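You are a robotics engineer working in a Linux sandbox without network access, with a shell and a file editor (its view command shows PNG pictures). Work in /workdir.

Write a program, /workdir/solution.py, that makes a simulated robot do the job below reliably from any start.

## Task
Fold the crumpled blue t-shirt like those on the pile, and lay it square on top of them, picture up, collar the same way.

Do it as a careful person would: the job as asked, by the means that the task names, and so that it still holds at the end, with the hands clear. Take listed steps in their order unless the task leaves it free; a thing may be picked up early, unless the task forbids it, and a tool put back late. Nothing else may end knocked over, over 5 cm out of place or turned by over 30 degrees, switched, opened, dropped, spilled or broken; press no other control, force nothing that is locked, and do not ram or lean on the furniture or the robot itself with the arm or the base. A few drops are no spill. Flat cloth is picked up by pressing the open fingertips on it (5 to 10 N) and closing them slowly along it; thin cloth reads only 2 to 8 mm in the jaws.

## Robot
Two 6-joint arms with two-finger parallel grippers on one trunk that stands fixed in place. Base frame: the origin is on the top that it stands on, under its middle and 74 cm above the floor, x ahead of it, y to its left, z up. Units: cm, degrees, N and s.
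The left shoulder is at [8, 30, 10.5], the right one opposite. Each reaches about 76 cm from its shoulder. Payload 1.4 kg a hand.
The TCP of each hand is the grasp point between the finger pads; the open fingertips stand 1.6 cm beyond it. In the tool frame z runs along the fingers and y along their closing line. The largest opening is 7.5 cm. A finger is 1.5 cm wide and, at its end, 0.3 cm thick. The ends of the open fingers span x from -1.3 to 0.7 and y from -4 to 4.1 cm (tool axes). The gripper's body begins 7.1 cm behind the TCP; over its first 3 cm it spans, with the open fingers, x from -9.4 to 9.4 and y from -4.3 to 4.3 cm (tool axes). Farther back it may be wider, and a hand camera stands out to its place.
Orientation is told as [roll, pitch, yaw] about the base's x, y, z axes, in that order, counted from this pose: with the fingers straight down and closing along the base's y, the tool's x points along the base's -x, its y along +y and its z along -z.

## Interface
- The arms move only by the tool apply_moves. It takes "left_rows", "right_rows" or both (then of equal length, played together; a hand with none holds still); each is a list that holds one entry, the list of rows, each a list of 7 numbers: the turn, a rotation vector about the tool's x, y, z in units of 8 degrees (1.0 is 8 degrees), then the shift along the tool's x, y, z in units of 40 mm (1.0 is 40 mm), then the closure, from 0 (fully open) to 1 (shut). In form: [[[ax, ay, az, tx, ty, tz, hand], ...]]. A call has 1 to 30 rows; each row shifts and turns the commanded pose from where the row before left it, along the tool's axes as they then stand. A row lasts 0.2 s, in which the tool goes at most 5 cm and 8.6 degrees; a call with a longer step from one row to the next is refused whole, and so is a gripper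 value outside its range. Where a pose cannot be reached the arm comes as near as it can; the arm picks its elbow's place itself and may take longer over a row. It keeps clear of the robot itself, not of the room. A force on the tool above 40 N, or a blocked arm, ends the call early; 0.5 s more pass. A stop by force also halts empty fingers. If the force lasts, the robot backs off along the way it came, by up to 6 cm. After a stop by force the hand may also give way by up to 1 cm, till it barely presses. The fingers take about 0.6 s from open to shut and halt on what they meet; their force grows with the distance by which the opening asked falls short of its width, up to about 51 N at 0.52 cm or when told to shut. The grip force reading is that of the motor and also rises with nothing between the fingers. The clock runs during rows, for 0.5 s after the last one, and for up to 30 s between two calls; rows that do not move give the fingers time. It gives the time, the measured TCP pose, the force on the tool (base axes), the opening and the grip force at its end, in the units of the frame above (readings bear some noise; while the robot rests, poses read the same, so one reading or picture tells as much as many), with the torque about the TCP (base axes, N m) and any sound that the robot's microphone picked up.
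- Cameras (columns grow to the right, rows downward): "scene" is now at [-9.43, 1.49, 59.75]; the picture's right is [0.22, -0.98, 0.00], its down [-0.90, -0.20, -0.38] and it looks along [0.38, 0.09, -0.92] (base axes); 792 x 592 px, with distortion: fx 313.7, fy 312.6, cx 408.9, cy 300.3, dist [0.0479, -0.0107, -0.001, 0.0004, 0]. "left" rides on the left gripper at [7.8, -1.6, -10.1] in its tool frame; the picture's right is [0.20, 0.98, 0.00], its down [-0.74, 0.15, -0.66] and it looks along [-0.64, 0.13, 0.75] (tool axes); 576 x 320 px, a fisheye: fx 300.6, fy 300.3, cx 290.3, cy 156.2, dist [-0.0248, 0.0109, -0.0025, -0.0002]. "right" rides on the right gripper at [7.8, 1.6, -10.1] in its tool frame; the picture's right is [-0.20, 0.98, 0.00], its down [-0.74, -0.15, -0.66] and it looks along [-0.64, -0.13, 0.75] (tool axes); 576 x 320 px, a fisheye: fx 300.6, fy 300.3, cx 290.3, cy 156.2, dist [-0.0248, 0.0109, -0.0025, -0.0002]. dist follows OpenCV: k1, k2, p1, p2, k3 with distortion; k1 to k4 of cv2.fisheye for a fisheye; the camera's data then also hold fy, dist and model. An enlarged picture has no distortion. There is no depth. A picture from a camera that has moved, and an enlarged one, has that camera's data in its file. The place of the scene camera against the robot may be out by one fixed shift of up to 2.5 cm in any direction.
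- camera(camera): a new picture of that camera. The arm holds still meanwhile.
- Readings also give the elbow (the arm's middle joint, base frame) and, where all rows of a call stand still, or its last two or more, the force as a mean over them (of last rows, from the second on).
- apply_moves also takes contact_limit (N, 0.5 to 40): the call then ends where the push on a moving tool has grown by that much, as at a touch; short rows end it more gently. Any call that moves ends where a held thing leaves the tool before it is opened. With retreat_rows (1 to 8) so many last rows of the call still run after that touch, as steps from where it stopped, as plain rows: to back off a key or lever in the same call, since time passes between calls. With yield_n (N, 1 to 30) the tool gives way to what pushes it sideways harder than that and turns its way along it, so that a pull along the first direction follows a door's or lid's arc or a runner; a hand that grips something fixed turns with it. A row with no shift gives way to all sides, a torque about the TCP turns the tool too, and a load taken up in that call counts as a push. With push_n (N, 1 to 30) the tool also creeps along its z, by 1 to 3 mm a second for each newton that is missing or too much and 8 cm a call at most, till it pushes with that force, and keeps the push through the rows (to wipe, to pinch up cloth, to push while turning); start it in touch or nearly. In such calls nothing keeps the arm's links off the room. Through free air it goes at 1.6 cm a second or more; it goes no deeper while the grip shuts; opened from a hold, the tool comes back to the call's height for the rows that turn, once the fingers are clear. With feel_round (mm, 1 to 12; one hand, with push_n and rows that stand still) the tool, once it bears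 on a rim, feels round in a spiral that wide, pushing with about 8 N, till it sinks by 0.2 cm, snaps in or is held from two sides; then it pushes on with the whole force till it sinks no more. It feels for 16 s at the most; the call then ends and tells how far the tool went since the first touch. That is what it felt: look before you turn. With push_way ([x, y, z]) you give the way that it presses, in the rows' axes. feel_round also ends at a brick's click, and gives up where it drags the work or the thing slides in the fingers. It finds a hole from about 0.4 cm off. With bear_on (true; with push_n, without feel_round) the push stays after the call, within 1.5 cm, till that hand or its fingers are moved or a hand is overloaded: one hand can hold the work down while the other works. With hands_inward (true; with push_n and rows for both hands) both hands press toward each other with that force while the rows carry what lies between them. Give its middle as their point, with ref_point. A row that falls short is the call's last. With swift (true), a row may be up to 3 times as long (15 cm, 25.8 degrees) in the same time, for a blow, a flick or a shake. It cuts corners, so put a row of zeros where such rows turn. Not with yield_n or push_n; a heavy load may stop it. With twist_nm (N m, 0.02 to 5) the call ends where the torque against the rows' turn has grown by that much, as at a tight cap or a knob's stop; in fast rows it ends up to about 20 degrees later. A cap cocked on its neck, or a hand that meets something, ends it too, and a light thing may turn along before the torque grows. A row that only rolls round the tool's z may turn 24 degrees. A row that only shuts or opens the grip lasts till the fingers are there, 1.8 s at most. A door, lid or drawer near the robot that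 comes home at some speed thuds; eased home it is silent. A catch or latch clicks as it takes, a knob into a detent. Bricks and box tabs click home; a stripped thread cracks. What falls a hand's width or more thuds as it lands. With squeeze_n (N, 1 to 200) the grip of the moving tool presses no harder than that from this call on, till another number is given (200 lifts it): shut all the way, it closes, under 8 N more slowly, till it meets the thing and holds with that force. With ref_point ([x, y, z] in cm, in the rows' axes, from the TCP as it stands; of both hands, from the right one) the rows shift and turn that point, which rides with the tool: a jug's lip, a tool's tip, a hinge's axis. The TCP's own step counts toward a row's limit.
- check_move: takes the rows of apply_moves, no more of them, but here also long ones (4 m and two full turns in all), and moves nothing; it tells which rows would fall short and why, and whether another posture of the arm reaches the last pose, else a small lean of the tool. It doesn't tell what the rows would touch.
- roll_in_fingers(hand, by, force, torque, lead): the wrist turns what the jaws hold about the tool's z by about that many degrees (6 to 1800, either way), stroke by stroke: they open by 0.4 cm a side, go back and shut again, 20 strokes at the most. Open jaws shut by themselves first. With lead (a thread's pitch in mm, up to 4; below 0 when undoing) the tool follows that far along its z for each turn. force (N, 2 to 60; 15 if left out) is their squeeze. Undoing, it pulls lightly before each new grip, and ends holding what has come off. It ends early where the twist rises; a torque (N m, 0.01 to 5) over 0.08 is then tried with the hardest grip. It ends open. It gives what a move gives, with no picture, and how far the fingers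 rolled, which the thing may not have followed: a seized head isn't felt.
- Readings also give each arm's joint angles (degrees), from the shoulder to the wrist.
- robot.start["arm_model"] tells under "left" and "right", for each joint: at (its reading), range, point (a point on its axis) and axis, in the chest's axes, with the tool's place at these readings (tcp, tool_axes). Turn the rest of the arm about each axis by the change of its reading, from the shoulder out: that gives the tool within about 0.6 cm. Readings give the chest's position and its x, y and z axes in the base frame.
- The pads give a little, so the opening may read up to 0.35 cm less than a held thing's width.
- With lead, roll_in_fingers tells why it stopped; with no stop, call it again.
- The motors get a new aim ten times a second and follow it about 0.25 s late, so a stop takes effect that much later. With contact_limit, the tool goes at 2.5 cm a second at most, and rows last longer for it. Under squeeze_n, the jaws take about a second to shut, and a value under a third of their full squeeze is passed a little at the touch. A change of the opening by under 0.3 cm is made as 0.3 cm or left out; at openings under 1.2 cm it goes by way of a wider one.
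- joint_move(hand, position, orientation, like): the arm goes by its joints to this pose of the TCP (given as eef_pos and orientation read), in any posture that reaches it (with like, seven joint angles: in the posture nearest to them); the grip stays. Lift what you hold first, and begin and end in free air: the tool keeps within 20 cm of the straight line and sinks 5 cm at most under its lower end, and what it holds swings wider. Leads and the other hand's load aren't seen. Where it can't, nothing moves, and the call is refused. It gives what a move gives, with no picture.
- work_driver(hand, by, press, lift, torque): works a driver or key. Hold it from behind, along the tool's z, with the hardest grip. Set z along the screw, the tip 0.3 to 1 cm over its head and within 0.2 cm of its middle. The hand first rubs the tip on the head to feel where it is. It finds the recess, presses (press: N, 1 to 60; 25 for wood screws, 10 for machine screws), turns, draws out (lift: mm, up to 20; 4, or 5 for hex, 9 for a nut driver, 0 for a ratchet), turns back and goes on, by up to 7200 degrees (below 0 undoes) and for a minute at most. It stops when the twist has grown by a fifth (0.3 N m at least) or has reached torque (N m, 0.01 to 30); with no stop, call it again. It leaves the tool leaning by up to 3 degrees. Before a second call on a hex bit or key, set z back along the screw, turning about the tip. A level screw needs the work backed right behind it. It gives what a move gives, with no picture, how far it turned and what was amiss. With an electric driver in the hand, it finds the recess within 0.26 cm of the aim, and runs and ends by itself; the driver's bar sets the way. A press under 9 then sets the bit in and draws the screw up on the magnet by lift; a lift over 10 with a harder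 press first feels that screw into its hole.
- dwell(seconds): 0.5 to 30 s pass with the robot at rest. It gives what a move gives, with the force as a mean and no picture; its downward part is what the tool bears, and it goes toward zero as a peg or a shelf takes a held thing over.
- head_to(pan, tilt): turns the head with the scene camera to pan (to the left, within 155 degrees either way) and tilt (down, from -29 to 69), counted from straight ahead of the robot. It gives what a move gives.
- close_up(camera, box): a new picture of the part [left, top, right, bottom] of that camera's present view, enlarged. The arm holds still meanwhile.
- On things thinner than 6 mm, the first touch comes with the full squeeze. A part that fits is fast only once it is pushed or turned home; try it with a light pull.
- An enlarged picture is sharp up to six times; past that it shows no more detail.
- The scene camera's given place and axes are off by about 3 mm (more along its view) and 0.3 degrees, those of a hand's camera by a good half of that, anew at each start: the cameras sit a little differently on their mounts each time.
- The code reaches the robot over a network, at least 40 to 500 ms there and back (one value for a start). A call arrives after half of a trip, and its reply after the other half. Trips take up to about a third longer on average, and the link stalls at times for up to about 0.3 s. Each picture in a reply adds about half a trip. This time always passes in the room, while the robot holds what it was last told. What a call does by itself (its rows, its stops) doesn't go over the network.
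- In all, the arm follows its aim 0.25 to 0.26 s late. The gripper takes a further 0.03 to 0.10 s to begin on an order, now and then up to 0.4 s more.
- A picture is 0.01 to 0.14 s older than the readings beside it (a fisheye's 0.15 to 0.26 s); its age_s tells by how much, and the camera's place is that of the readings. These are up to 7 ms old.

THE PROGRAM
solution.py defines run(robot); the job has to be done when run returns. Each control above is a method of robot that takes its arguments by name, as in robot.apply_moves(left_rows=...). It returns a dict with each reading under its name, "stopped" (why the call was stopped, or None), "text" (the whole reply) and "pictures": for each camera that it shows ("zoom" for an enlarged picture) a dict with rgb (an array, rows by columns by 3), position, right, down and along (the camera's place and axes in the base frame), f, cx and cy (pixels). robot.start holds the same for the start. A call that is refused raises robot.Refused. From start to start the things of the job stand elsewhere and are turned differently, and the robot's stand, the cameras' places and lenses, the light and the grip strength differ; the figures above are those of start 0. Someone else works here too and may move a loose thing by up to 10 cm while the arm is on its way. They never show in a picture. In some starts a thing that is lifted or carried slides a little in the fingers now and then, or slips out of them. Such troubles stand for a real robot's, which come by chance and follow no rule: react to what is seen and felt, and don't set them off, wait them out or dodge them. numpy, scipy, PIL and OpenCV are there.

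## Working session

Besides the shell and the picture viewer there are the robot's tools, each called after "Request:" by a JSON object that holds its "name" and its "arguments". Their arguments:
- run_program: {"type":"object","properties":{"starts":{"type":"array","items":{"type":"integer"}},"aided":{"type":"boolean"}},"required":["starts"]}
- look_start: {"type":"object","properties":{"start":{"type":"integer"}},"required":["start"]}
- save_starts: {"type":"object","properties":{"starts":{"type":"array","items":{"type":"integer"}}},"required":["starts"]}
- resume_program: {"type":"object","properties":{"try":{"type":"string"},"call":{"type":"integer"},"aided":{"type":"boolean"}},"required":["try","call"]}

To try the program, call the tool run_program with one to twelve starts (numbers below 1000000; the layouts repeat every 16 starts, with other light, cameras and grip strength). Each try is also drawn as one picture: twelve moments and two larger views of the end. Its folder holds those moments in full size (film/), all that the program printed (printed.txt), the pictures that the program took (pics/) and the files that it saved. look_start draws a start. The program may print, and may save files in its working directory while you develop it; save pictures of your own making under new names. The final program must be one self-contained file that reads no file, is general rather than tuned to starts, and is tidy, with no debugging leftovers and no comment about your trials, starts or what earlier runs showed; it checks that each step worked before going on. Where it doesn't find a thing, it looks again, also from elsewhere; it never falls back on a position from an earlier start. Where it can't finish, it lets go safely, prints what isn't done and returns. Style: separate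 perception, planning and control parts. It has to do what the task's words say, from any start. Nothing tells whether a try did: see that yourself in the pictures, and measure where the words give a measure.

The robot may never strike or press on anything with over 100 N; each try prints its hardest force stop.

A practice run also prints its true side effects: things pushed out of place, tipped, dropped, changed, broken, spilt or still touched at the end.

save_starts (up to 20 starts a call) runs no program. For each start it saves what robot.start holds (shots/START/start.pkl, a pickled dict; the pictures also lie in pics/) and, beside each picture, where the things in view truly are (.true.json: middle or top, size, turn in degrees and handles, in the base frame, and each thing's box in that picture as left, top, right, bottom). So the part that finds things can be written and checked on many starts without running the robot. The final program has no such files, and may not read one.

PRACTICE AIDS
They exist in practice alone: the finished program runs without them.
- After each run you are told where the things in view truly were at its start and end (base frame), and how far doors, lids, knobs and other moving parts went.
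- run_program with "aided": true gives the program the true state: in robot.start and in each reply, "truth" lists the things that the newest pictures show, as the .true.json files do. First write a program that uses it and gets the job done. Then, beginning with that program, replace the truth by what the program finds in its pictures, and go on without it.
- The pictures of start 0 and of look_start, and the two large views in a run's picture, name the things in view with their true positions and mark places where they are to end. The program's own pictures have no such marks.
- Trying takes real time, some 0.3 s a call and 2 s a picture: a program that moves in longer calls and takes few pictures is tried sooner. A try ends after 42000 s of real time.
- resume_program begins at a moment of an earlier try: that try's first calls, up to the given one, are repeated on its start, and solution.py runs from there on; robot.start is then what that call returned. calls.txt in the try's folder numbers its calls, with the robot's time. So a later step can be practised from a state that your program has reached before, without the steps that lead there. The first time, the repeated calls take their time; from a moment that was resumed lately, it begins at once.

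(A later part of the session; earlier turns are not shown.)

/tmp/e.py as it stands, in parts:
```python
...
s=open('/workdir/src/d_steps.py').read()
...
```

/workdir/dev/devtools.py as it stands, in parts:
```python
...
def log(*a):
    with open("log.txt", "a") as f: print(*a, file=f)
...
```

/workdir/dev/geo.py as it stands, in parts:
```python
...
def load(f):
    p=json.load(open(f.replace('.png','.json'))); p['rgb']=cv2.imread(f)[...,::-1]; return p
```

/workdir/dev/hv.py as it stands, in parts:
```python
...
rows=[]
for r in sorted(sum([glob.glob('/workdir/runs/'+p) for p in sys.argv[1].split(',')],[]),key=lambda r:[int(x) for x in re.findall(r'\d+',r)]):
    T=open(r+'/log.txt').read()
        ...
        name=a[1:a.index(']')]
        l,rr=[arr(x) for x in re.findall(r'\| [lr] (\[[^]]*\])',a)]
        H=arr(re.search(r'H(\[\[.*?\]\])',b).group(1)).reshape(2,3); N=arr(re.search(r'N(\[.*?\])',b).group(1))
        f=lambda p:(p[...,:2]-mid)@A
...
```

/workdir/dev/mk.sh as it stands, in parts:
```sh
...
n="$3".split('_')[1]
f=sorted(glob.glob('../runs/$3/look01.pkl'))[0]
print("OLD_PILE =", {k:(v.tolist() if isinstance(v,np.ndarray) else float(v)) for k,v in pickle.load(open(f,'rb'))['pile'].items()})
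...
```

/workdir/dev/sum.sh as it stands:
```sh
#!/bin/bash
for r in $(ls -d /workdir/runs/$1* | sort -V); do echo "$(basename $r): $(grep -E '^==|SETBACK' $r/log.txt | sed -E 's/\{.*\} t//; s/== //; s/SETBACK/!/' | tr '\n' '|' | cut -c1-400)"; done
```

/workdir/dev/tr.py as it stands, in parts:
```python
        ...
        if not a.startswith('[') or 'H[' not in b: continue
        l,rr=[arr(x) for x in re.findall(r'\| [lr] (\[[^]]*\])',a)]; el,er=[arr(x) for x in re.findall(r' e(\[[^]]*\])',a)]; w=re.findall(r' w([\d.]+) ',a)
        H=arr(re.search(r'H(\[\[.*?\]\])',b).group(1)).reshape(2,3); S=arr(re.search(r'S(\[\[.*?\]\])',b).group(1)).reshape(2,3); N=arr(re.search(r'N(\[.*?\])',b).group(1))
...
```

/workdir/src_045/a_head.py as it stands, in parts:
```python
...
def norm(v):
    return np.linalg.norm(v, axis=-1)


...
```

```bash
cd /workdir; for r in runs/046*; do echo "$(basename $r): $(grep -E '^==|SETBACK' $r/log.txt | sed -E 's/\{.*\} t//; s/== //; s/SETBACK/!/; s/; the commanded.*//; s/  / /g; s/\.[0-9]$//' | tr '\n' '|' | cut -c1-500)"; done; python3 dev/st.py '046*'
```

```text
046_start64: 1 loose 4|2 tail 27|3 held 51|4 apex 61|5 heldhem 87|6 hem 93|7 tuck 125|8 tuck 153|9 strip 176|10 packet 201|11 review 263|11 off 284|
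046_start65: 1 loose 4|2 tail 24|3 held 46|4 apex 50|5 heldhem 71|6 hem 76|7 tuck 105|8 tuck 130|9 strip 151|10 packet 177|11 review 230|11 off 247|
046_start66: 1 loose 5|2 tail 34|3 held 59|4 apex 66|5 heldhem 95|6 hem 103|7 tuck 138|8 tuck 169|9 strip 208|10 packet 243|! the fingers missed some layers of the packet|11 packet 270|! the fingers missed some layers of the packet|11 end 291|
046_start67: 1 loose 4|2 tail 25|3 heldhem 45|4 hem 50|5 tuck 79|6 tuck 106|7 strip 131|8 packet 154|9 review 209|9 off 227|
046_start68: 1 loose 4|2 tail 24|3 held 45|4 apex 49|5 heldhem 70|6 hem 75|7 tuck 103|8 tuck 129|9 strip 148|10 packet 176|11 review 230|11 off 247|
046_start69: 1 loose 4|2 tail 25|3 held 48|4 apex 52|5 heldhem 75|6 hem 84|7 tuck 114|8 tuck 140|9 strip 161|10 loose 184|11 tail 201|12 tail 226|13 again 246|14 held 260|15 apex 265|16 held 289|16 end 293|
046_start72: 1 loose 4|2 tail 27|3 held 50|4 apex 56|5 heldhem 81|6 hem 91|7 tuck 123|8 loose 150|9 tail 168|10 held 188|11 apex 198|12 heldhem 221|13 hem 227|14 tuck 259|14 end 285|
046_start73: 1 loose 5|2 tail 29|3 held 55|4 apex 61|5 heldhem 87|6 hem 98|7 tuck 130|8 tuck 159|9 strip 183|10 packet 211|! the fingers missed some layers of the packet|11 packet 239|! the fingers missed some layers of the packet|12 packet 269|12 end 342|
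046_start74: 1 loose 3|2 tail 23|3 held 49|4 apex 58|5 heldhem 79|6 hem 84|7 loose 112|8 tail 129|9 held 148|10 apex 157|11 held 175|12 apex 179|13 heldhem 203|14 hem 208|15 tuck 237|16 tuck 262|16 end 282|
046_start76: 1 loose 4|! the fingers caught too many layers|2 loose 21|3 tail 39|4 held 66|5 apex 76|6 heldhem 99|7 hem 109|8 tuck 138|9 tuck 164|10 strip 195|11 packet 218|11 end 282|
046_start78: 1 loose 4|2 tail 25|3 heldhem 46|4 hem 55|5 tuck 84|6 tuck 111|7 strip 131|8 packet 159|9 review 219|9 off 237|
046_start79: 1 loose 5|2 tail 32|3 held 57|4 apex 69|5 heldhem 96|6 hem 103|7 tuck 143|8 tuck 174|9 strip 199|10 packet 229|10 end 308|
/046_start64 11 True over 0.8 turn -1.2 off [-3.12 -0.93] size [12.22  8.11] | true c [-1.11 -1.78] corners [[-9.2, 8.8], [-11.2, -10.8], [6.1, -12.2], [9.2, 6.9]] top 7.9
/046_start65 11 True over 0.3 turn 2.8 off [-2.83 -0.51] size [12.13  7.71] | true c [-0.86 -1.2 ] corners [[8.9, 8.2], [-10.2, 8.6], [-9.5, -11.2], [7.5, -10.5]] top 8.4
/046_start67 9 True over 0.4 turn -1.7 off [-2.9  -0.82] size [12.21  7.8 ] | true c [-0.5  -1.65] corners [[6.9, 8.6], [-9.6, 9.0], [-10.6, -10.5], [7.7, -11.4]] top 8.0
/046_start68 11 True over 0.7 turn 1.0 off [-4.51 -0.42] size [11.61  8.2 ] | true c [-1.35 -1.69] corners [[9.4, 5.7], [-8.0, 11.3], [-10.9, -10.7], [6.7, -11.8]] top 8.5
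/046_start78 9 True over 1.8 turn -2.9 off [-5.43  0.17] size [12.41  7.96] | true c [-2.77 -1.62] corners [[-8.9, 11.9], [-13.3, -9.8], [4.9, -11.6], [10.3, 5.6]] top 7.4
```

View /workdir/pics/t.png

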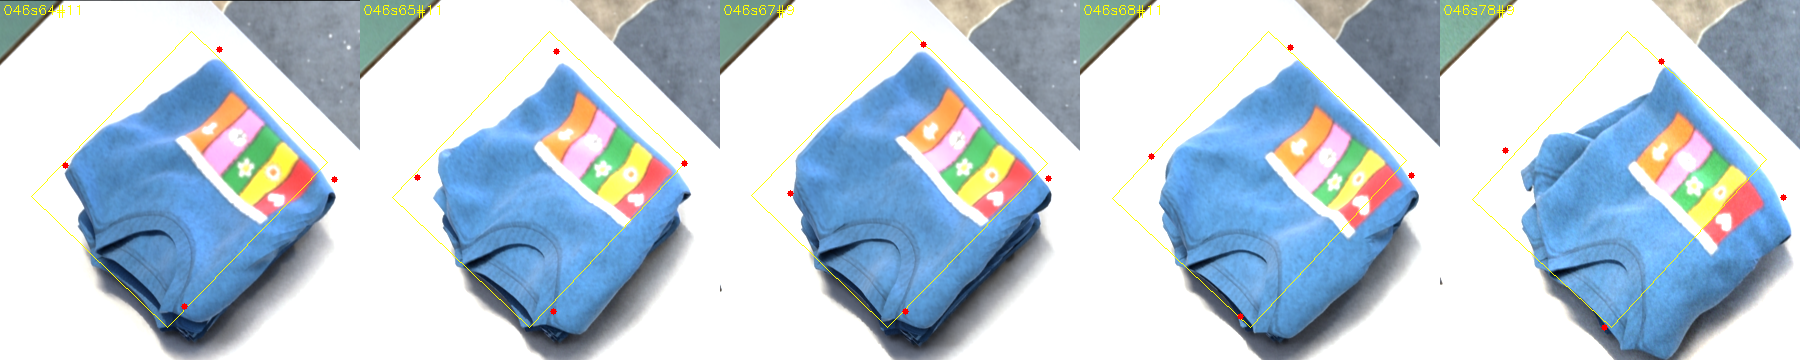

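```bash
cd /workdir; cat > dev/sk.py <<'E'
# sk.py run_glob : the packet and the hands in the pile's frame, from laying on
import sys,re,glob,pickle,numpy as np
np.set_printoptions(precision=1,suppress=True,linewidth=220,sign=' ',floatmode='fixed')
def arr(s): return np.array(s.replace(',',' ').replace('[',' ').replace(']',' ').split(),float)
for r in sorted(sum([glob.glob('/workdir/runs/'+p) for p in sys.argv[1].split(',')],[]),key=lambda r:[int(x) for x in re.findall(r'\d+',r)]):
    T=open(r+'/log.txt').read()
    if 'stack>move' not in T: continue
    L=T[T.index('[stack>move'):].split('\n'); pile=pickle.load(open(r+'/look01.pkl','rb'))['pile']
    true=min([(42.7,21.7),(46.2,25.2),(53.3,32.3)],key=lambda c:np.linalg.norm(pile['centre']-c)); a_=np.radians(46); A=np.array([[np.cos(a_),-np.sin(a_)],[np.sin(a_),np.cos(a_)]])
    f=lambda p:(p[...,:2]-true)@A
    print(r[-11:],'pile error',f(pile['centre']),round(pile['up']-136,1)); n=0
    for a,b in zip(L,L[1:]):
        if a.startswith('=='): break
        if not a.startswith('[') or 'H[' not in b: continue
        name=a[1:a.index(']')]; n+=1
        l,rr=[arr(x) for x in re.findall(r'\| [lr] (\[[^]]*\])',a)]; el,er=[arr(x) for x in re.findall(r' e(\[[^]]*\])',a)]; F=re.findall(r' F([-\d.]+) ',a)
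        if n<3 or (len(sys.argv)<3 and min(l[2],rr[2])>8.5 and not name.startswith('park')): continue
        H=arr(re.search(r'H(\[\[.*?\]\])',b).group(1)).reshape(2,3); N=arr(re.search(r'N(\[.*?\])',b).group(1)); C=f(arr(re.search(r'C(\[\[.*?\]\])',b).group(1)).reshape(4,3))
        o=np.argsort(C[:,1]); bot,top=[C[i[np.argsort(C[i,0])]] for i in (o[:2],o[2:])]
        print(f"  {name[:7]:7s} L{f(l)} {l[2]-4.2:4.1f} e{(el[:2]@A)[0]:4.1f} F{F[0]:>4s} R{f(rr)} {rr[2]-4.2:4.1f} e{(er[:2]@A)[0]:4.1f} F{F[1]:>4s} | fold {bot[:,0]} y{bot[:,1]} open {top[:,0]} N{f(N)} H{f(H)[:,0]} top {float(re.search(r'top ([0-9.]+)',b).group(1))-4.2:.1f}")
E
python3 dev/sk.py '046*'
```

```text
046_start64 pile error [ 0.3 -0.4] -0.1
  stack>m L[ 6.7  4.2]  2.0 e-0.5 F-0.8 R[-6.1  3.9]  2.3 e 0.1 F-0.4 | fold [-10.4   6.5] y[-10.3 -12.3] open [-8.1  8.0] N[-0.8  9.1] H[-4.8  4.0] top 5.8
  unclamp L[ 11.9   4.0]  3.3 e-0.3 F-0.9 R[-10.5   4.1]  3.4 e-0.0 F 0.2 | fold [-10.4   6.4] y[-10.5 -12.4] open [-8.6  9.5] N[-0.8  9.1] H[-4.6  4.3] top 4.5
  stroke> L[ 4.4  1.3]  1.3 e 0.1 F 4.0 R[-3.6  1.8]  1.6 e 0.1 F 1.5 | fold [-10.4   6.4] y[-10.4 -12.4] open [-8.3  9.2] N[-0.7  9.2] H[-4.3  4.2] top 4.3
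  stroke> L[ 5.0  1.4]  1.2 e-1.6 F 5.3 R[-4.6  1.6]  1.4 e 1.3 F 1.4 | fold [-10.5   6.4] y[-10.6 -12.4] open [-8.5  9.3] N[-0.6  8.9] H[-4.3  4.3] top 4.4
  stroke> L[ 4.5 -3.6]  1.3 e 0.2 F 4.4 R[-3.6 -3.3]  1.5 e 0.1 F 1.2 | fold [-10.4   6.4] y[-10.6 -12.4] open [-8.8  9.0] N[-1.0  9.1] H[-4.7  4.3] top 3.9
  stroke> L[ 5.4 -3.7]  1.2 e-1.2 F 2.8 R[-4.8 -3.4]  1.4 e 1.2 F 0.8 | fold [-10.7   6.4] y[-10.8 -12.3] open [-8.8  9.1] N[-1.0  8.9] H[-4.7  4.3] top 3.7
  stroke> L[ 4.2 -8.0]  1.3 e-0.0 F 2.9 R[-3.4 -7.9]  1.5 e 0.4 F 2.2 | fold [-10.4   6.4] y[-10.9 -12.3] open [-8.9  8.8] N[-1.2  9.0] H[-4.8  4.3] top 3.7
  stroke> L[ 5.2 -8.2]  1.2 e-1.4 F 3.1 R[-4.9 -7.9]  1.4 e 1.1 F 0.8 | fold [-10.7   6.5] y[-11.1 -12.5] open [-8.8  9.4] N[-1.2  9.0] H[-4.8  4.3] top 3.7
  park>mo L[-2.8 21.9] 16.4 e 0.1 F 0.6 R[-49.0 -23.7] 16.1 e 0.1 F-0.7 | fold [-10.9   6.4] y[-11.2 -12.6] open [-8.9  9.4] N[-1.2  9.0] H[-4.8  4.3] top 3.7
046_start65 pile error [-0.2 -0.3] 1.9
  stack>m L[ 6.2  3.4]  2.2 e-0.6 F-0.9 R[-6.2  3.1]  2.8 e 0.4 F-0.1 | fold [-9.0  8.0] y[-11.4 -10.4] open [-9.5  8.1] N[-2.0  9.2] H[-5.7  4.2] top 5.9
  unclamp L[ 11.5   3.7]  3.5 e-0.1 F-0.1 R[-11.0   3.3]  3.5 e-0.1 F-0.3 | fold [-9.1  7.9] y[-11.4 -10.5] open [-9.8  8.9] N[-2.0  9.4] H[-5.6  4.4] top 4.6
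  stroke> L[ 4.2  1.8]  1.2 e 0.2 F 1.5 R[-3.9  2.0]  2.2 e 0.2 F 2.2 | fold [-9.1  8.0] y[-11.3 -10.4] open [-10.0   8.8] N[-1.9  9.4] H[-5.4  4.3] top 4.5
  stroke> L[ 5.0  1.9]  1.0 e-1.2 F 3.0 R[-4.8  2.1]  1.9 e 1.6 F 1.7 | fold [-9.1  8.0] y[-11.3 -10.4] open [-10.3   8.8] N[-1.7  9.3] H[-5.5  4.4] top 4.2
  stroke> L[ 4.2 -3.2]  1.4 e 0.3 F 0.9 R[-3.8 -3.0]  2.2 e 0.3 F 0.5 | fold [-9.1  7.9] y[-11.3 -10.3] open [-10.2   8.8] N[-2.4  9.5] H[-5.9  4.4] top 4.4
  stroke> L[ 5.5 -3.6]  1.1 e-0.6 F 1.9 R[-4.9 -3.2]  1.9 e 1.5 F 2.0 | fold [-9.0  7.8] y[-11.5 -10.4] open [-10.1   8.8] N[-2.4  9.4] H[-6.1  4.3] top 4.4
  stroke> L[ 4.1 -7.7]  1.3 e 0.1 F 1.2 R[-3.8 -7.6]  2.0 e 0.3 F 1.3 | fold [-9.3  7.4] y[-11.5 -10.2] open [-10.3   8.8] N[-2.7  9.5] H[-6.4  4.3] top 4.2
  stroke> L[ 5.4 -7.9]  1.1 e-0.9 F 0.3 R[-4.8 -7.7]  1.8 e 1.6 F 1.7 | fold [-9.3  7.7] y[-11.6 -10.5] open [-10.4   8.8] N[-2.7  9.5] H[-6.4  4.3] top 4.2
  park>mo L[-7.6 21.8] 16.6 e 0.4 F 1.7 R[-54.0 -23.5] 16.4 e 0.1 F 0.4 | fold [-9.5  7.5] y[-11.5 -10.7] open [-10.3   8.8] N[-2.7  9.5] H[-6.4  4.3] top 4.2
046_start67 pile error [ 0.4 -0.3] -1.0
  stack>m L[ 7.0  3.6]  2.1 e-0.1 F 1.3 R[-6.1  3.3]  2.4 e 0.1 F-0.9 | fold [-10.2   8.3] y[-10.2 -11.0] open [-8.6  8.4] N[-1.5  9.8] H[-4.4  4.6] top 4.8
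  unclamp L[ 12.1   3.6]  3.5 e-0.1 F 0.1 R[-10.4   3.6]  3.4 e-0.0 F 0.4 | fold [-10.2   8.3] y[-10.3 -11.5] open [-8.5  8.1] N[-0.9  9.8] H[-3.8  4.8] top 4.0
  stroke> L[ 4.7  1.6]  1.2 e 0.3 F 2.7 R[-3.6  2.0]  1.7 e 0.1 F 1.1 | fold [-10.2   8.3] y[-10.2 -11.3] open [-8.5  7.9] N[-0.9  9.8] H[-3.7  4.8] top 3.6
  stroke> L[ 5.2  1.7]  1.0 e-1.4 F 1.9 R[-4.8  1.8]  1.3 e 1.2 F 1.2 | fold [-10.1   8.3] y[-10.3 -11.3] open [-8.8  8.0] N[-1.0  9.6] H[-3.9  5.0] top 3.6
  stroke> L[ 4.5 -3.5]  1.5 e 0.1 F 2.9 R[-3.5 -3.3]  1.7 e 0.1 F 1.9 | fold [-10.2   8.2] y[-10.4 -11.1] open [-9.2  7.6] N[-1.5  9.8] H[-4.1  5.1] top 3.7
  stroke> L[ 5.5 -3.6]  1.2 e-1.2 F 3.4 R[-4.7 -3.2]  1.4 e 1.3 F 2.1 | fold [-10.2   8.2] y[-10.4 -11.4] open [-9.0  7.6] N[-1.4  9.6] H[-4.0  5.0] top 3.7
  stroke> L[ 4.5 -8.1]  1.4 e 0.1 F 1.9 R[-3.5 -7.7]  1.6 e 0.2 F 1.1 | fold [-10.2   8.2] y[-10.5 -11.0] open [-9.3  7.4] N[-1.6  9.7] H[-4.0  5.1] top 3.7
  stroke> L[ 5.3 -8.1]  1.1 e-1.3 F 2.0 R[-4.9 -7.8]  1.2 e 1.1 F 1.2 | fold [-10.2   8.0] y[-10.6 -11.5] open [-9.2  7.4] N[-1.5  9.6] H[-4.0  5.0] top 3.7
  park>mo L[-7.5 21.8] 16.4 e 0.4 F 1.6 R[-53.9 -23.7] 16.2 e 0.2 F-1.7 | fold [-10.3   8.0] y[-10.8 -11.7] open [-9.3  7.2] N[-1.6  9.7] H[-4.0  5.0] top 3.8
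046_start68 pile error [-0.1 -0.5] 0.9
  stack>m L[ 5.9  3.7]  1.9 e-0.8 F 0.9 R[-6.4  3.3]  2.6 e 0.3 F 0.1 | fold [-9.7  7.5] y[-10.7 -11.7] open [-9.0  6.9] N[-2.6  9.6] H[-6.4  6.0] top 5.1
  unclamp L[ 11.2   4.0]  3.3 e-0.3 F-0.9 R[-10.6   3.5]  3.7 e 0.1 F-0.6 | fold [-9.7  7.4] y[-10.6 -11.7] open [-7.4  6.8] N[-1.9  9.9] H[-6.1  6.8] top 4.6
  stroke> L[ 4.1  1.3]  1.0 e 0.3 F 2.1 R[-3.9  1.4]  1.8 e 0.3 F 1.5 | fold [-9.6  7.4] y[-10.4 -11.7] open [-7.0  6.7] N[-1.6 10.0] H[-6.1  6.8] top 4.2
  stroke> L[ 5.1  1.2]  0.8 e-1.0 F 2.5 R[-5.0  1.1]  1.4 e 1.5 F 1.0 | fold [-9.6  7.4] y[-10.7 -11.7] open [-9.8  9.5] N[-1.8  9.5] H[-6.1  6.8] top 4.2
  stroke> L[ 4.2 -3.6]  1.1 e 0.3 F 2.7 R[-3.8 -3.7]  1.8 e 0.3 F 0.3 | fold [-9.5  7.4] y[-10.6 -11.7] open [-7.7  6.6] N[-2.2  9.7] H[-6.1  6.7] top 4.2
  stroke> L[ 5.5 -3.8]  0.8 e-0.8 F 1.2 R[-5.1 -3.8]  1.2 e 1.3 F 1.4 | fold [-9.9  7.4] y[-10.9 -11.8] open [-7.7  6.3] N[-2.2  9.7] H[-6.1  6.7] top 4.2
  stroke> L[ 4.2 -8.1]  1.1 e 0.2 F 1.1 R[-3.7 -8.3]  1.8 e 0.4 F 2.0 | fold [-10.2   7.1] y[-11.2 -11.9] open [-8.2  9.3] N[-2.6  9.7] H[-6.4  6.7] top 4.2
  stroke> L[ 5.0 -8.2]  0.8 e-1.3 F 1.2 R[-5.0 -8.3]  1.3 e 1.3 F 0.8 | fold [-10.5   7.2] y[-11.6 -11.9] open [-8.2  9.2] N[-2.6  9.7] H[-6.4  6.7] top 4.3
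  park>mo L[-7.6 21.7] 16.3 e 0.3 F 2.1 R[-53.8 -23.9] 16.4 e 0.3 F 1.7 | fold [-10.8   6.8] y[-11.4 -12.2] open [-8.3  9.2] N[-2.7  9.8] H[-6.4  6.5] top 4.3
046_start73 pile error [ 0.0 -0.5] -0.9
  stack>m L[ 4.1  2.1]  2.7 e-2.1 F 1.0 R[-4.5  0.6]  4.3 e 1.2 F 0.7 | fold [-7.9  6.0] y[-12.7  -9.5] open [-7.9  3.5] N[-3.6  6.1] H[ -6.7 -10.4] top 5.9
  unclamp L[ 11.0   3.5]  3.1 e-0.2 F 0.3 R[-9.2  1.6]  3.8 e-0.0 F 0.1 | fold [-7.9  7.0] y[-12.8  -9.5] open [-7.8  5.6] N[-3.1  7.2] H[ -6.7 -10.3] top 5.3
  stroke> L[ 4.2  3.2]  1.2 e 0.1 F 4.9 R[-3.4  1.7]  3.7 e 0.4 F 1.0 | fold [-8.0  6.8] y[-12.6  -9.7] open [-7.4  5.3] N[-2.9  7.6] H[ -6.3 -10.3] top 5.0
  stroke> L[ 5.5  2.9]  1.3 e-0.8 F-0.3 R[-4.2  1.9]  3.2 e 2.1 F 2.1 | fold [-8.0  7.1] y[-12.7  -9.7] open [-8.9  6.6] N[-1.8  7.5] H[ -6.4 -10.2] top 4.9
  stroke> L[ 4.4 -2.0]  1.5 e 0.5 F 4.2 R[-3.5 -3.3]  3.7 e 0.5 F 2.3 | fold [-7.9  7.1] y[-12.9  -9.5] open [-8.3  6.4] N[-3.2  7.6] H[ -7.2 -10.4] top 4.6
  stroke> L[ 5.8 -2.1]  1.6 e-0.5 F 2.7 R[-4.3 -3.3]  3.2 e 2.1 F 2.9 | fold [-8.3  7.0] y[-13.0  -9.8] open [-9.6  6.2] N[-2.7  7.5] H[ -7.1 -10.1] top 4.8
  stroke> L[ 4.4 -6.3]  1.6 e 0.5 F 0.5 R[-3.7 -7.9]  3.2 e 0.4 F 0.9 | fold [-9.1  6.2] y[-13.6 -10.2] open [-10.5   6.0] N[-3.7  7.6] H[ -7.8 -10.4] top 4.1
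  stroke> L[ 6.0 -6.8]  1.5 e-0.2 F 0.6 R[-4.4 -7.8]  3.0 e 2.0 F 3.7 | fold [-9.2  6.1] y[-13.8 -10.5] open [-10.3   6.1] N[-3.5  7.5] H[ -7.8 -10.1] top 4.0
  park>mo L[-18.0  22.9] 16.9 e-0.1 F 1.7 R[-63.9 -23.4] 16.0 e 0.2 F 1.2 | fold [-9.8  6.0] y[-13.1 -10.5] open [-8.8  5.9] N[-3.6  7.5] H[ -7.9 -10.4] top 3.9
046_start76 pile error [ 0.2 -0.3] 1.6
  stack>m L[ 6.9  3.9]  1.9 e 0.2 F 1.1 R[-6.8  3.7]  2.2 e-0.1 F 0.1 | fold [-7.9  8.7] y[-9.8 -9.1] open [-9.8  7.4] N[-2.3 10.6] H[-4.9  4.4] top 5.8
  unclamp L[ 11.5   4.9]  3.0 e-0.1 F 0.2 R[-11.1   3.9]  3.1 e-0.1 F-0.3 | fold [-7.8  9.3] y[-9.9 -9.5] open [-11.5  10.0] N[-2.4 10.4] H[-4.4  4.5] top 3.8
  stroke> L[ 4.2  1.8]  0.2 e 0.2 F 2.5 R[-4.1  1.6]  1.3 e-0.1 F 1.0 | fold [-7.9  9.3] y[-9.8 -9.5] open [-11.4  10.0] N[-2.4 10.4] H[-4.3  4.6] top 3.8
  stroke> L[ 5.9  1.7]  0.6 e-0.5 F 0.2 R[-5.4  1.3]  0.6 e 0.8 F 0.9 | fold [-8.0  9.3] y[-9.9 -9.5] open [-11.5  10.1] N[-2.4 10.2] H[-4.4  4.7] top 3.7
  stroke> L[ 6.2  1.7]  6.6 e-0.4 F-2.5 R[-6.5  1.2]  4.3 e-0.1 F-1.2 | fold [-7.9  9.2] y[-10.0  -9.6] open [-11.5  10.2] N[-2.4 10.3] H[-4.4  4.7] top 3.7
  stroke> L[ 4.5 -3.2]  0.8 e 0.4 F 1.8 R[-3.9 -3.5]  1.6 e-0.1 F 0.6 | fold [-7.9  9.3] y[-10.0  -9.5] open [-11.5  10.2] N[-2.4 10.3] H[-4.4  4.7] top 3.6
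  stroke> L[ 6.1 -3.4]  0.9 e-0.4 F 0.2 R[-5.2 -3.7]  0.7 e 0.8 F 1.0 | fold [-8.0  9.2] y[-10.0  -9.6] open [-11.0  10.1] N[-2.5 10.4] H[-4.4  4.7] top 3.6
  stroke> L[ 4.2 -7.5]  0.9 e-0.2 F-0.4 R[-3.7 -8.0]  1.2 e-0.1 F 0.1 | fold [-7.7  9.0] y[-10.1 -10.2] open [-11.1  10.1] N[-2.5 10.4] H[-4.4  4.7] top 3.3
  stroke> L[ 6.2 -7.5]  0.2 e-0.5 F 0.1 R[-5.3 -7.9]  0.7 e 0.6 F 1.0 | fold [-8.7  8.6] y[ -9.9 -10.1] open [-11.1   9.9] N[-2.6 10.4] H[-4.5  4.8] top 3.5
  park>mo L[-17.6  21.9] 16.4 e 0.4 F-0.6 R[-63.8 -23.6] 16.4 e 0.3 F 0.3 | fold [-8.7  8.6] y[-10.0 -10.1] open [-11.1  10.0] N[-2.6 10.4] H[-4.5  4.8] top 3.2
046_start78 pile error [-0.1 -0.5] 1.3
  stack>m L[ 5.7  3.7]  1.6 e-0.9 F-0.6 R[-6.0  3.1]  3.0 e 0.8 F 0.1 | fold [-11.0   6.9] y[-10.6 -11.4] open [-8.0  7.8] N[-2.8  9.5] H[-6.1  8.0] top 4.8
  unclamp L[ 11.0   3.8]  3.2 e-0.4 F-0.1 R[-10.4   3.3]  3.8 e-0.0 F 0.3 | fold [-11.0   6.9] y[-11.1 -11.4] open [-11.8   9.1] N[-3.1  9.7] H[-6.2  9.1] top 4.0
  stroke> L[ 4.1  1.4]  1.1 e 0.2 F 2.0 R[-3.6  1.7]  2.6 e 0.5 F 2.6 | fold [-10.9   6.9] y[-11.0 -11.4] open [-11.7   9.7] N[-3.0  9.7] H[-6.0  9.0] top 3.6
  stroke> L[ 4.7  1.5]  0.9 e-1.5 F 3.4 R[-4.4  1.9]  2.5 e 2.1 F 2.5 | fold [-11.0   6.8] y[-11.2 -11.2] open [-11.4   9.8] N[-2.7  9.8] H[-6.1  9.0] top 3.7
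  stroke> L[ 4.2 -3.7]  1.3 e 0.3 F 6.0 R[-3.2 -3.4]  2.4 e 0.7 F 2.8 | fold [-11.0   6.9] y[-11.1 -11.0] open [-12.3   9.9] N[-3.8 10.1] H[-6.7  9.2] top 3.5
  stroke> L[ 5.5 -3.8]  1.2 e-0.9 F 3.9 R[-4.1 -3.3]  2.4 e 2.2 F 2.2 | fold [-11.0   6.9] y[-11.3 -11.0] open [-9.2  9.9] N[-3.6 10.0] H[-6.7  9.2] top 3.4
  stroke> L[ 4.3 -8.1]  1.1 e 0.2 F 5.7 R[-3.2 -7.9]  2.3 e 0.6 F 3.0 | fold [-11.0   6.8] y[-11.6 -11.1] open [-9.5  9.9] N[-3.9 10.1] H[-6.7  9.2] top 3.1
  stroke> L[ 5.2 -8.3]  1.0 e-1.1 F 2.6 R[-4.1 -7.8]  2.2 e 2.1 F 1.7 | fold [-11.7   6.9] y[-11.3 -11.2] open [-9.4  9.9] N[-3.9 10.1] H[-6.7  9.2] top 3.1
  park>mo L[-7.8 21.4] 16.3 e 0.2 F 2.0 R[-53.6 -23.5] 16.0 e 0.5 F 1.2 | fold [-13.1   5.1] y[-10.6 -11.9] open [-9.3 10.1] N[-4.0 10.3] H[-6.9  9.2] top 3.2
046_start79 pile error [ 0.1 -0.3] 1.4
  stack>m L[ 5.7  4.2]  2.2 e-1.1 F 0.6 R[-6.1  3.6]  2.8 e 0.5 F-0.5 | fold [-10.4   6.3] y[ -9.6 -10.9] open [-8.2  6.6] N[-1.5  8.9] H[-4.1  3.8] top 5.9
  unclamp L[ 11.6   4.4]  3.3 e-0.4 F-1.0 R[-10.6   3.7]  3.7 e 0.1 F 0.8 | fold [-10.5   6.4] y[ -9.7 -10.9] open [-8.5  8.1] N[-1.5  9.2] H[-3.5  3.8] top 4.3
  stroke> L[ 4.3  1.7]  1.5 e 0.4 F 4.0 R[-3.8  1.8]  1.7 e 0.1 F 1.2 | fold [-10.5   6.3] y[ -9.6 -10.9] open [-8.2  8.4] N[-1.0  9.3] H[-3.2  4.2] top 3.9
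  stroke> L[ 5.0  1.6]  1.2 e-1.5 F 5.9 R[-5.3  1.6]  1.0 e 0.9 F 1.1 | fold [-10.4   6.3] y[ -9.6 -10.9] open [-8.9  8.1] N[-1.2  9.0] H[-3.3  4.2] top 3.8
  stroke> L[ 4.4 -3.4]  1.5 e 0.2 F 1.9 R[-3.6 -3.5]  1.9 e 0.2 F 1.6 | fold [-10.4   6.3] y[ -9.6 -10.9] open [-8.5  8.2] N[-1.4  9.2] H[-3.2  3.9] top 3.5
  stroke> L[ 5.5 -3.6]  1.1 e-1.0 F 2.8 R[-4.9 -3.5]  1.2 e 1.2 F-0.2 | fold [-10.4   6.3] y[ -9.9 -11.0] open [-9.1  8.2] N[-1.4  9.1] H[-3.2  4.0] top 3.3
  stroke> L[ 4.5 -7.8]  1.4 e 0.1 F 2.9 R[-3.5 -7.9]  1.6 e 0.1 F 1.5 | fold [-10.3   6.3] y[-10.1 -11.1] open [-8.8  8.2] N[-1.7  9.2] H[-3.4  3.8] top 3.3
  stroke> L[ 5.5 -7.9]  1.2 e-1.1 F 1.1 R[-5.2 -7.9]  1.0 e 0.9 F 1.2 | fold [-10.6   6.3] y[ -9.9 -11.3] open [-8.7  8.2] N[-1.7  9.1] H[-3.3  3.8] top 3.3
  park>mo L[-7.5 21.9] 16.4 e 0.4 F 1.3 R[-54.0 -23.9] 16.3 e 0.1 F 0.5 | fold [-10.7   6.2] y[-10.1 -11.3] open [-8.8  8.2] N[-1.7  9.2] H[-3.4  3.7] top 3.3
```

```bash
cd /workdir && ls src dev runs | head -150 && wc -l src/*
```

```text
dev:
ab.py
at.py
base.py
bias.py
both.sh
devtools.py
e1.py
e10.py
e11.py
e12.py
e13.py
e14.py
e15.py
e16.py
e17.py
e2.py
e3.py
e4.py
e5.py
e6.py
e7.py
e8.py
e9.py
ed.py
fakeroom.py
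fitcol.py
fitcol2.py
fitcol3.py
geo.py
heap.py
hemfeat.py
hemnow.py
hv.py
kin.py
lg.sh
lib.py
lib2.py
lines.py
m3.py
mk.sh
mock.py
mont.py
per.py
pk.py
pl.py
prof.py
res.py
see.py
shape.py
shifts.json
show.sh
sk.py
st.py
sum.sh
tr.py
tv.py
widths.py
wr.sh
x.py
y.py
zoom.py

runs:
003_start0
004_start0
004_start1
005_start1
005_start10
005_start13
005_start3
005_start4
005_start5
005_start8
005_start9
006_start8
007_start8
008_start8
009_start8
010_start8
011_start8
012_start8
013_start8
014_start8
015_start8
016_start8
017_start8
018_start8
019_start8
020_start8
021_start8
022_start8
023_start8
024_start8
025_start0
025_start1
025_start10
025_start12
025_start13
025_start2
025_start3
025_start4
025_start5
025_start6
025_start8
025_start9
026_start0
026_start1
026_start10
026_start12
026_start2
026_start3
026_start4
026_start5
026_start6
026_start7
026_start8
026_start9
027_start2
028_start2
029_start2
030_start0
030_start1
030_start10
030_start11
030_start12
030_start14
030_start2
030_start3
030_start4
030_start5
030_start8
030_start9
031_start4
032_start4
033_start4
034_start4
035_start0
035_start1
035_start11
035_start12
035_start15
035_start2
035_start3
035_start4
035_start5
035_start7
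035_start8
035_start9
036_start5
   42 src/a_head.py
  204 src/b_view.py
  188 src/c_shirt.py
  171 src/d_motion.py
  236 src/d_steps.py
  265 src/e_control.py
  284 src/g_job.py
 1390 total
```

```bash
cd /workdir && cat src/g_job.py
```

```text
# ======================================================================
# Control: the job
# ======================================================================

class Job:
    """Looks at the shirt, does the step that its state calls for, and looks again."""

    AREA = (0, -42), (88, 52)
    VIEWS = (0, 58), (8, 64), (-8, 54)
    STRIP_WIDTH = 17.4
    FULL_TRAIL = 39.0
    THICK = 0.62
    BOTH_LAYERS = 0.255
    ALL_LAYERS = 0.55
    LAST_RESTART, LAST_STEP = 1000.0, 1500.0

    def __init__(self, robot):
        self.eye, self.room = Eye(robot), Room()
        motion = MotionPlanner(robot.start, self.room)
        self.hands, self.steps = Hands(robot, motion), CreasePlanner(motion)
        self.stage, self.ends, self.undone = "heap", None, "the shirt is not folded and on the pile"
        self.regrasps = self.swaps = self.misses = 0
        self.hangings = dict.fromkeys(SIDES, 0)

    def survey(self):
        """Finds the camera's true place, the table and the pile."""
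        self.hands.park()
        for view in self.VIEWS:
            self.eye.aim(*view)
            if self.eye.calibrate():
                picture = self.eye.shoot(*self.AREA)
                self.room.table = Table(picture)
                self.room.pile = find_pile(TopView(picture, self.room.table, *self.AREA, 5, 0.0))
                if self.room.pile:
                    return True
        return False

    def shirt_in(self, view):
        return next(iter(view.patches(view.cloth & ~self.room.pile.hides(view.xy, 0.8), 50)), None)

    def look(self):
        """Finds the pile again, and the shirt on the table; if need be, from other poses of the head."""
        for attempt, pose in enumerate(self.VIEWS):
            if attempt:
                self.eye.aim(*pose)
            view = TopView(self.eye.shoot(*self.AREA), self.room.table, *self.AREA, 5, 0.0)
            self.room.pile = find_pile(view, self.room.pile) or self.room.pile
            cloth = self.shirt_in(view)
            if cloth is not None:
                low, high = view.xy[cloth].min(0) - 3, view.xy[cloth].max(0) + 3
                view = TopView(self.eye.shoot(low, high), self.room.table, low, high, 10, 0.4)
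                cloth = self.shirt_in(view)
            if cloth is not None:
                sight = Sight(view, cloth, self.room)
                keep(self, sight)  # DEV
                return sight
        raise Setback("the shirt is not in view")

    def places(self):
        return {side: self.hands.pose[side][:2] for side in SIDES}

    def held(self):
        return [side for side in SIDES if self.hands.holds(side)]

    def let_go(self, sides=SIDES, away=(0.0, 0.0)):
        self.hands.release(sides, away=away)
        self.hands.park(sides)

    def take(self, grasps, width, thinnest=None, thickest=2.5):
        """Pinches the cloth and returns the places held. Where that fails, the hands let go and avoid these places next time."""
        try:
            places = self.hands.pinch(grasps, width, thinnest or {})
            if max(self.hands.width(side) for side in grasps) > thickest:
                raise Setback("the fingers caught too many layers")
        except Setback:
            self.steps.failed += [xy for xy, _ in grasps.values()]
            self.hands.release(list(grasps))
            raise
        self.steps.failed.clear()
        self.hangings.update(dict.fromkeys(grasps, 0))
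        return places

    def draw_out(self, side):
        """Draws the shirt out by the held end and takes the opposite end. A poor hold is then given up for the new one."""
        self.stage, self.regrasps = "heap", 0
        hang, lay = self.steps.trail(side, self.hands.pose[side])
        self.hands.move(hang, rest=3)
        self.hands.confirm([side])
        self.hands.move(lay, speed=18)
        self.hands.confirm([side])
        sight, held = self.look(), self.places()[side]
        grasp = self.steps.tail(OTHER[side], sight, held)
        mark(self, "tail", {OTHER[side]: grasp})  # DEV
        log("   trail", norm(sight.outline.points - held).max(), norm(grasp[0] - held))  # DEV
        self.take({OTHER[side]: grasp}, 3.2)
        poor = norm(sight.outline.points - held).max() < self.FULL_TRAIL or self.hands.width(side) > self.THICK
        self.swaps = (self.swaps + 1) % 3 if poor else 0
        if self.swaps:
            self.let_go([side])

    def show_tail(self, lower):
        """Lets the shirt hang between the hands, lays it so that its lower edge shows, and looks at it."""
        self.hands.move(self.steps.hang(self.places()), speed=20)
        self.hands.stretch(44.0)
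        self.hands.confirm()
        self.hands.move(self.steps.show_tail(norm(self.places()["left"] - self.places()["right"]), lower), speed=16)
        self.hands.confirm()
        return self.look()

    def hang_out(self):
        """Shows the lower edge. If that is the hem, both hands let go for it; else one hand does, for a better hold."""
        self.stage, sight = "heap", self.show_tail(0)
        hem = sight.hem(whole=False)
        if hem is not None and hem[:, 0].min() < 21.5:
            mark(self, "again", {})  # DEV
            sight = self.show_tail(min(25.5 - hem[:, 0].min(), 6))
            hem = sight.hem(whole=False)
        ends, self.regrasps = self.places(), self.regrasps + 1
        self.hangings = {side: count + 1 for side, count in self.hangings.items()}
        fruitless = [side for side in SIDES if self.hangings[side] >= 3][:1]
        mark(self, "held" if hem is None else "heldhem", {})  # DEV
        log("   depth", self.steps.depth(sight, ends).max(), hem)  # DEV
        if hem is not None:
            self.let_go()
        elif self.steps.depth(sight, ends).max() > 11 and self.regrasps < 5:
            self.let_go(fruitless or [OTHER[self.steps.keeper(sight, ends)]])
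        else:
            return self.let_go(fruitless or [max(SIDES, key=self.hands.width)])
        self.ends = ends

    def spread(self, grasps):
        hang, lay = self.steps.spread(self.take(grasps, 3.2))
        self.hands.move(hang, speed=18, rest=3)
        self.hands.confirm()
        self.hands.move(lay, speed=15)
        self.stage, self.misses = "laid out", 0
        self.let_go()

    def tuck(self, grasps, first):
        places = self.take(grasps, P["topen"], {"right": self.BOTH_LAYERS})
        hang, lay, away = self.steps.tuck(places, self.STRIP_WIDTH, first)
        self.hands.move(hang, speed=14, rest=2)
        self.hands.confirm()
        self.hands.move(lay, speed=10)
        self.let_go(away=away)

    def halve(self, strip):
        grasps = self.steps.waist_grasps(strip)
        mark(self, "strip", grasps)  # DEV
        self.take({side: (xy - P["slide"][side], attitude) for side, (xy, attitude) in grasps.items()}, P["open"], dict.fromkeys(SIDES, self.BOTH_LAYERS))
        way = self.steps.halve({side: xy for side, (xy, _) in grasps.items()}, strip)
        self.hands.move({side: way[side][:1] for side in SIDES}, speed=12, slack=P["slack"], clearances=CLEARANCES[1:])
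        self.hands.confirm()
        self.hands.move({side: way[side][1:] for side in SIDES}, speed=P["vroll"], slack=P["slack"], clearances=CLEARANCES[1:])
        self.hands.release(width=P["release"])
        self.hands.move({side: [goal(xy - back * unit(strip.up), self.hands.pose[side][2] + rise) for back, rise in ((0.6, 1.8), (4, 3.5))]
                         for side, xy in self.places().items()}, speed=10)
        self.hands.park()

    def clamp(self, packet, bite):
        """Takes the packet by its sides. Where the hands miss some of its layers, they let go again."""
        clamps = self.steps.clamps(packet, bite)
        mark(self, "packet", clamps)  # DEV
        self.misses += 1
        try:
            self.hands.clamp(clamps)
            snap(self)  # DEV
            if min(self.hands.width(side) for side in SIDES) < self.ALL_LAYERS:
                raise Setback("the fingers missed some layers of the packet")
        except Setback:
            self.hands.unclamp()
            raise

    def stack(self, packet):
        """Lays the packet on the pile and smooths it."""
        bite = self.steps.bite(packet, self.misses)
        self.clamp(packet, bite)
        lift, carry, lay = self.steps.stack(packet, bite)
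        self.hands.move(lift, speed=12, rest=2)
        self.hands.confirm()
        self.hands.move(carry, speed=P["vcarry"], rest=3)
        self.hands.confirm()
        self.hands.move(lay, speed=P["vlay"], rest=2)
        self.stage = "stacked"
        snap(self)  # DEV
        self.hands.unclamp()
        self.hands.move({side: [goal(z=self.room.pile.height + 7)] for side in SIDES}, speed=12)
        for ways in self.steps.strokes():
            self.hands.stroke(ways)
        self.hands.park()

    def review(self):
        """Checks the shirt on the pile. One that lies badly is taken off again, while there is time to fold it anew."""
        pile = self.room.pile
        low, high = pile.centre - 22, pile.centre + 22
        self.eye.shoot(*self.AREA)  # DEV
        fault = Stacked(TopView(self.eye.shoot(low, high), self.room.table, low, high, 10, pile.height + FRESH_HEIGHT), pile).fault()
        keep(self, None); mark(self, "review", {}); log("   fault", fault); inspect(self)  # DEV
        fault = fault or P["force"]  # DEV
        if fault and self.hands.reading["t"] < self.LAST_RESTART:
            side, grasp = self.steps.off_pile()
            mark(self, "off", {side: grasp})  # DEV
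            self.take({side: grasp}, 3.5)
            self.stage = "heap"
        else:
            self.stage, self.undone = "over", fault and f"the shirt is on the pile, but {fault}"

    def fold(self, sight):
        """Does the next step of the folding, if the shirt lies well for one. Returns whether it did."""
        figure = Figure(sight)
        strip = figure.strip(self.STRIP_WIDTH)
        if strip:
            self.halve(strip)
            return True
        packet = figure.near is None and self.misses < 3 and figure.packet(self.room.pile.size)
        if packet:
            self.stack(packet)
            return True
        line = figure.fold_line()
        grasps = line and self.steps.fold_grasps(line, figure.near is None)
        if grasps:
            mark(self, "tuck", grasps)  # DEV
            self.tuck(grasps, figure.near is None)
        return bool(grasps)

    def advance(self):
        """Does the one step that the hands' holds and the shirt's look call for."""
        held, ends, self.ends = self.held(), self.ends, None
        if len(held) == 2:
            return self.hang_out()
        if held and not ends:
            return self.draw_out(held[0])
        if self.stage == "stacked":
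            return self.review()
        sight = self.look()
        if not held and sight.print.whole and self.fold(sight):
            return
        hem = sight.hem()
        grasps = hem is not None and not self.steps.failed and self.steps.hem_grasps(hem)
        if grasps:
            mark(self, "hem", grasps)  # DEV
            return self.let_go(held) if held else self.spread(grasps)
        if ends:
            grasps = self.steps.apex(sight, ends, held)
            mark(self, "apex", grasps)  # DEV
            return self.take(grasps, 3.2)
        side, grasp = self.steps.loose_end(sight, self.stage == "laid out")
        mark(self, "loose", {side: grasp})  # DEV
        self.take({side: grasp}, 3.5, thickest=2.5 if self.steps.failed or self.stage != "heap" else self.THICK)

    def recover(self, again):
        """After a setback the empty hands go out of the way; after two in a row, both hands put down what they hold."""
        held = self.held() if again else []
        if held:
            self.hands.lower(held)
        sides = [side for side in SIDES if again or self.stage == "stacked" or not self.hands.holds(side)]
        if sides:
            self.let_go(sides)

    def work(self):
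        setbacks = 0
        while self.stage != "over" and self.hands.reading["t"] < self.LAST_STEP and setbacks < 8:
            if enough(self): mark(self, "end", {}); return  # DEV
            try:
                if setbacks:
                    self.recover(setbacks > 1)
                self.advance()
                setbacks = 0
            except Setback as setback:
                log("SETBACK", setback)  # DEV
                setbacks += 1
        if self.stage != "over":
            with contextlib.suppress(Setback):
                self.recover(True)


def run(robot):
    job = Job(robot)
    restore(job)  # DEV
    if job.survey():
        job.work()
    else:
        job.undone = "the pile of folded shirts was not found"
    print(f"Not done: {job.undone}." if job.undone else "Done: the shirt lies folded on the pile.")
```

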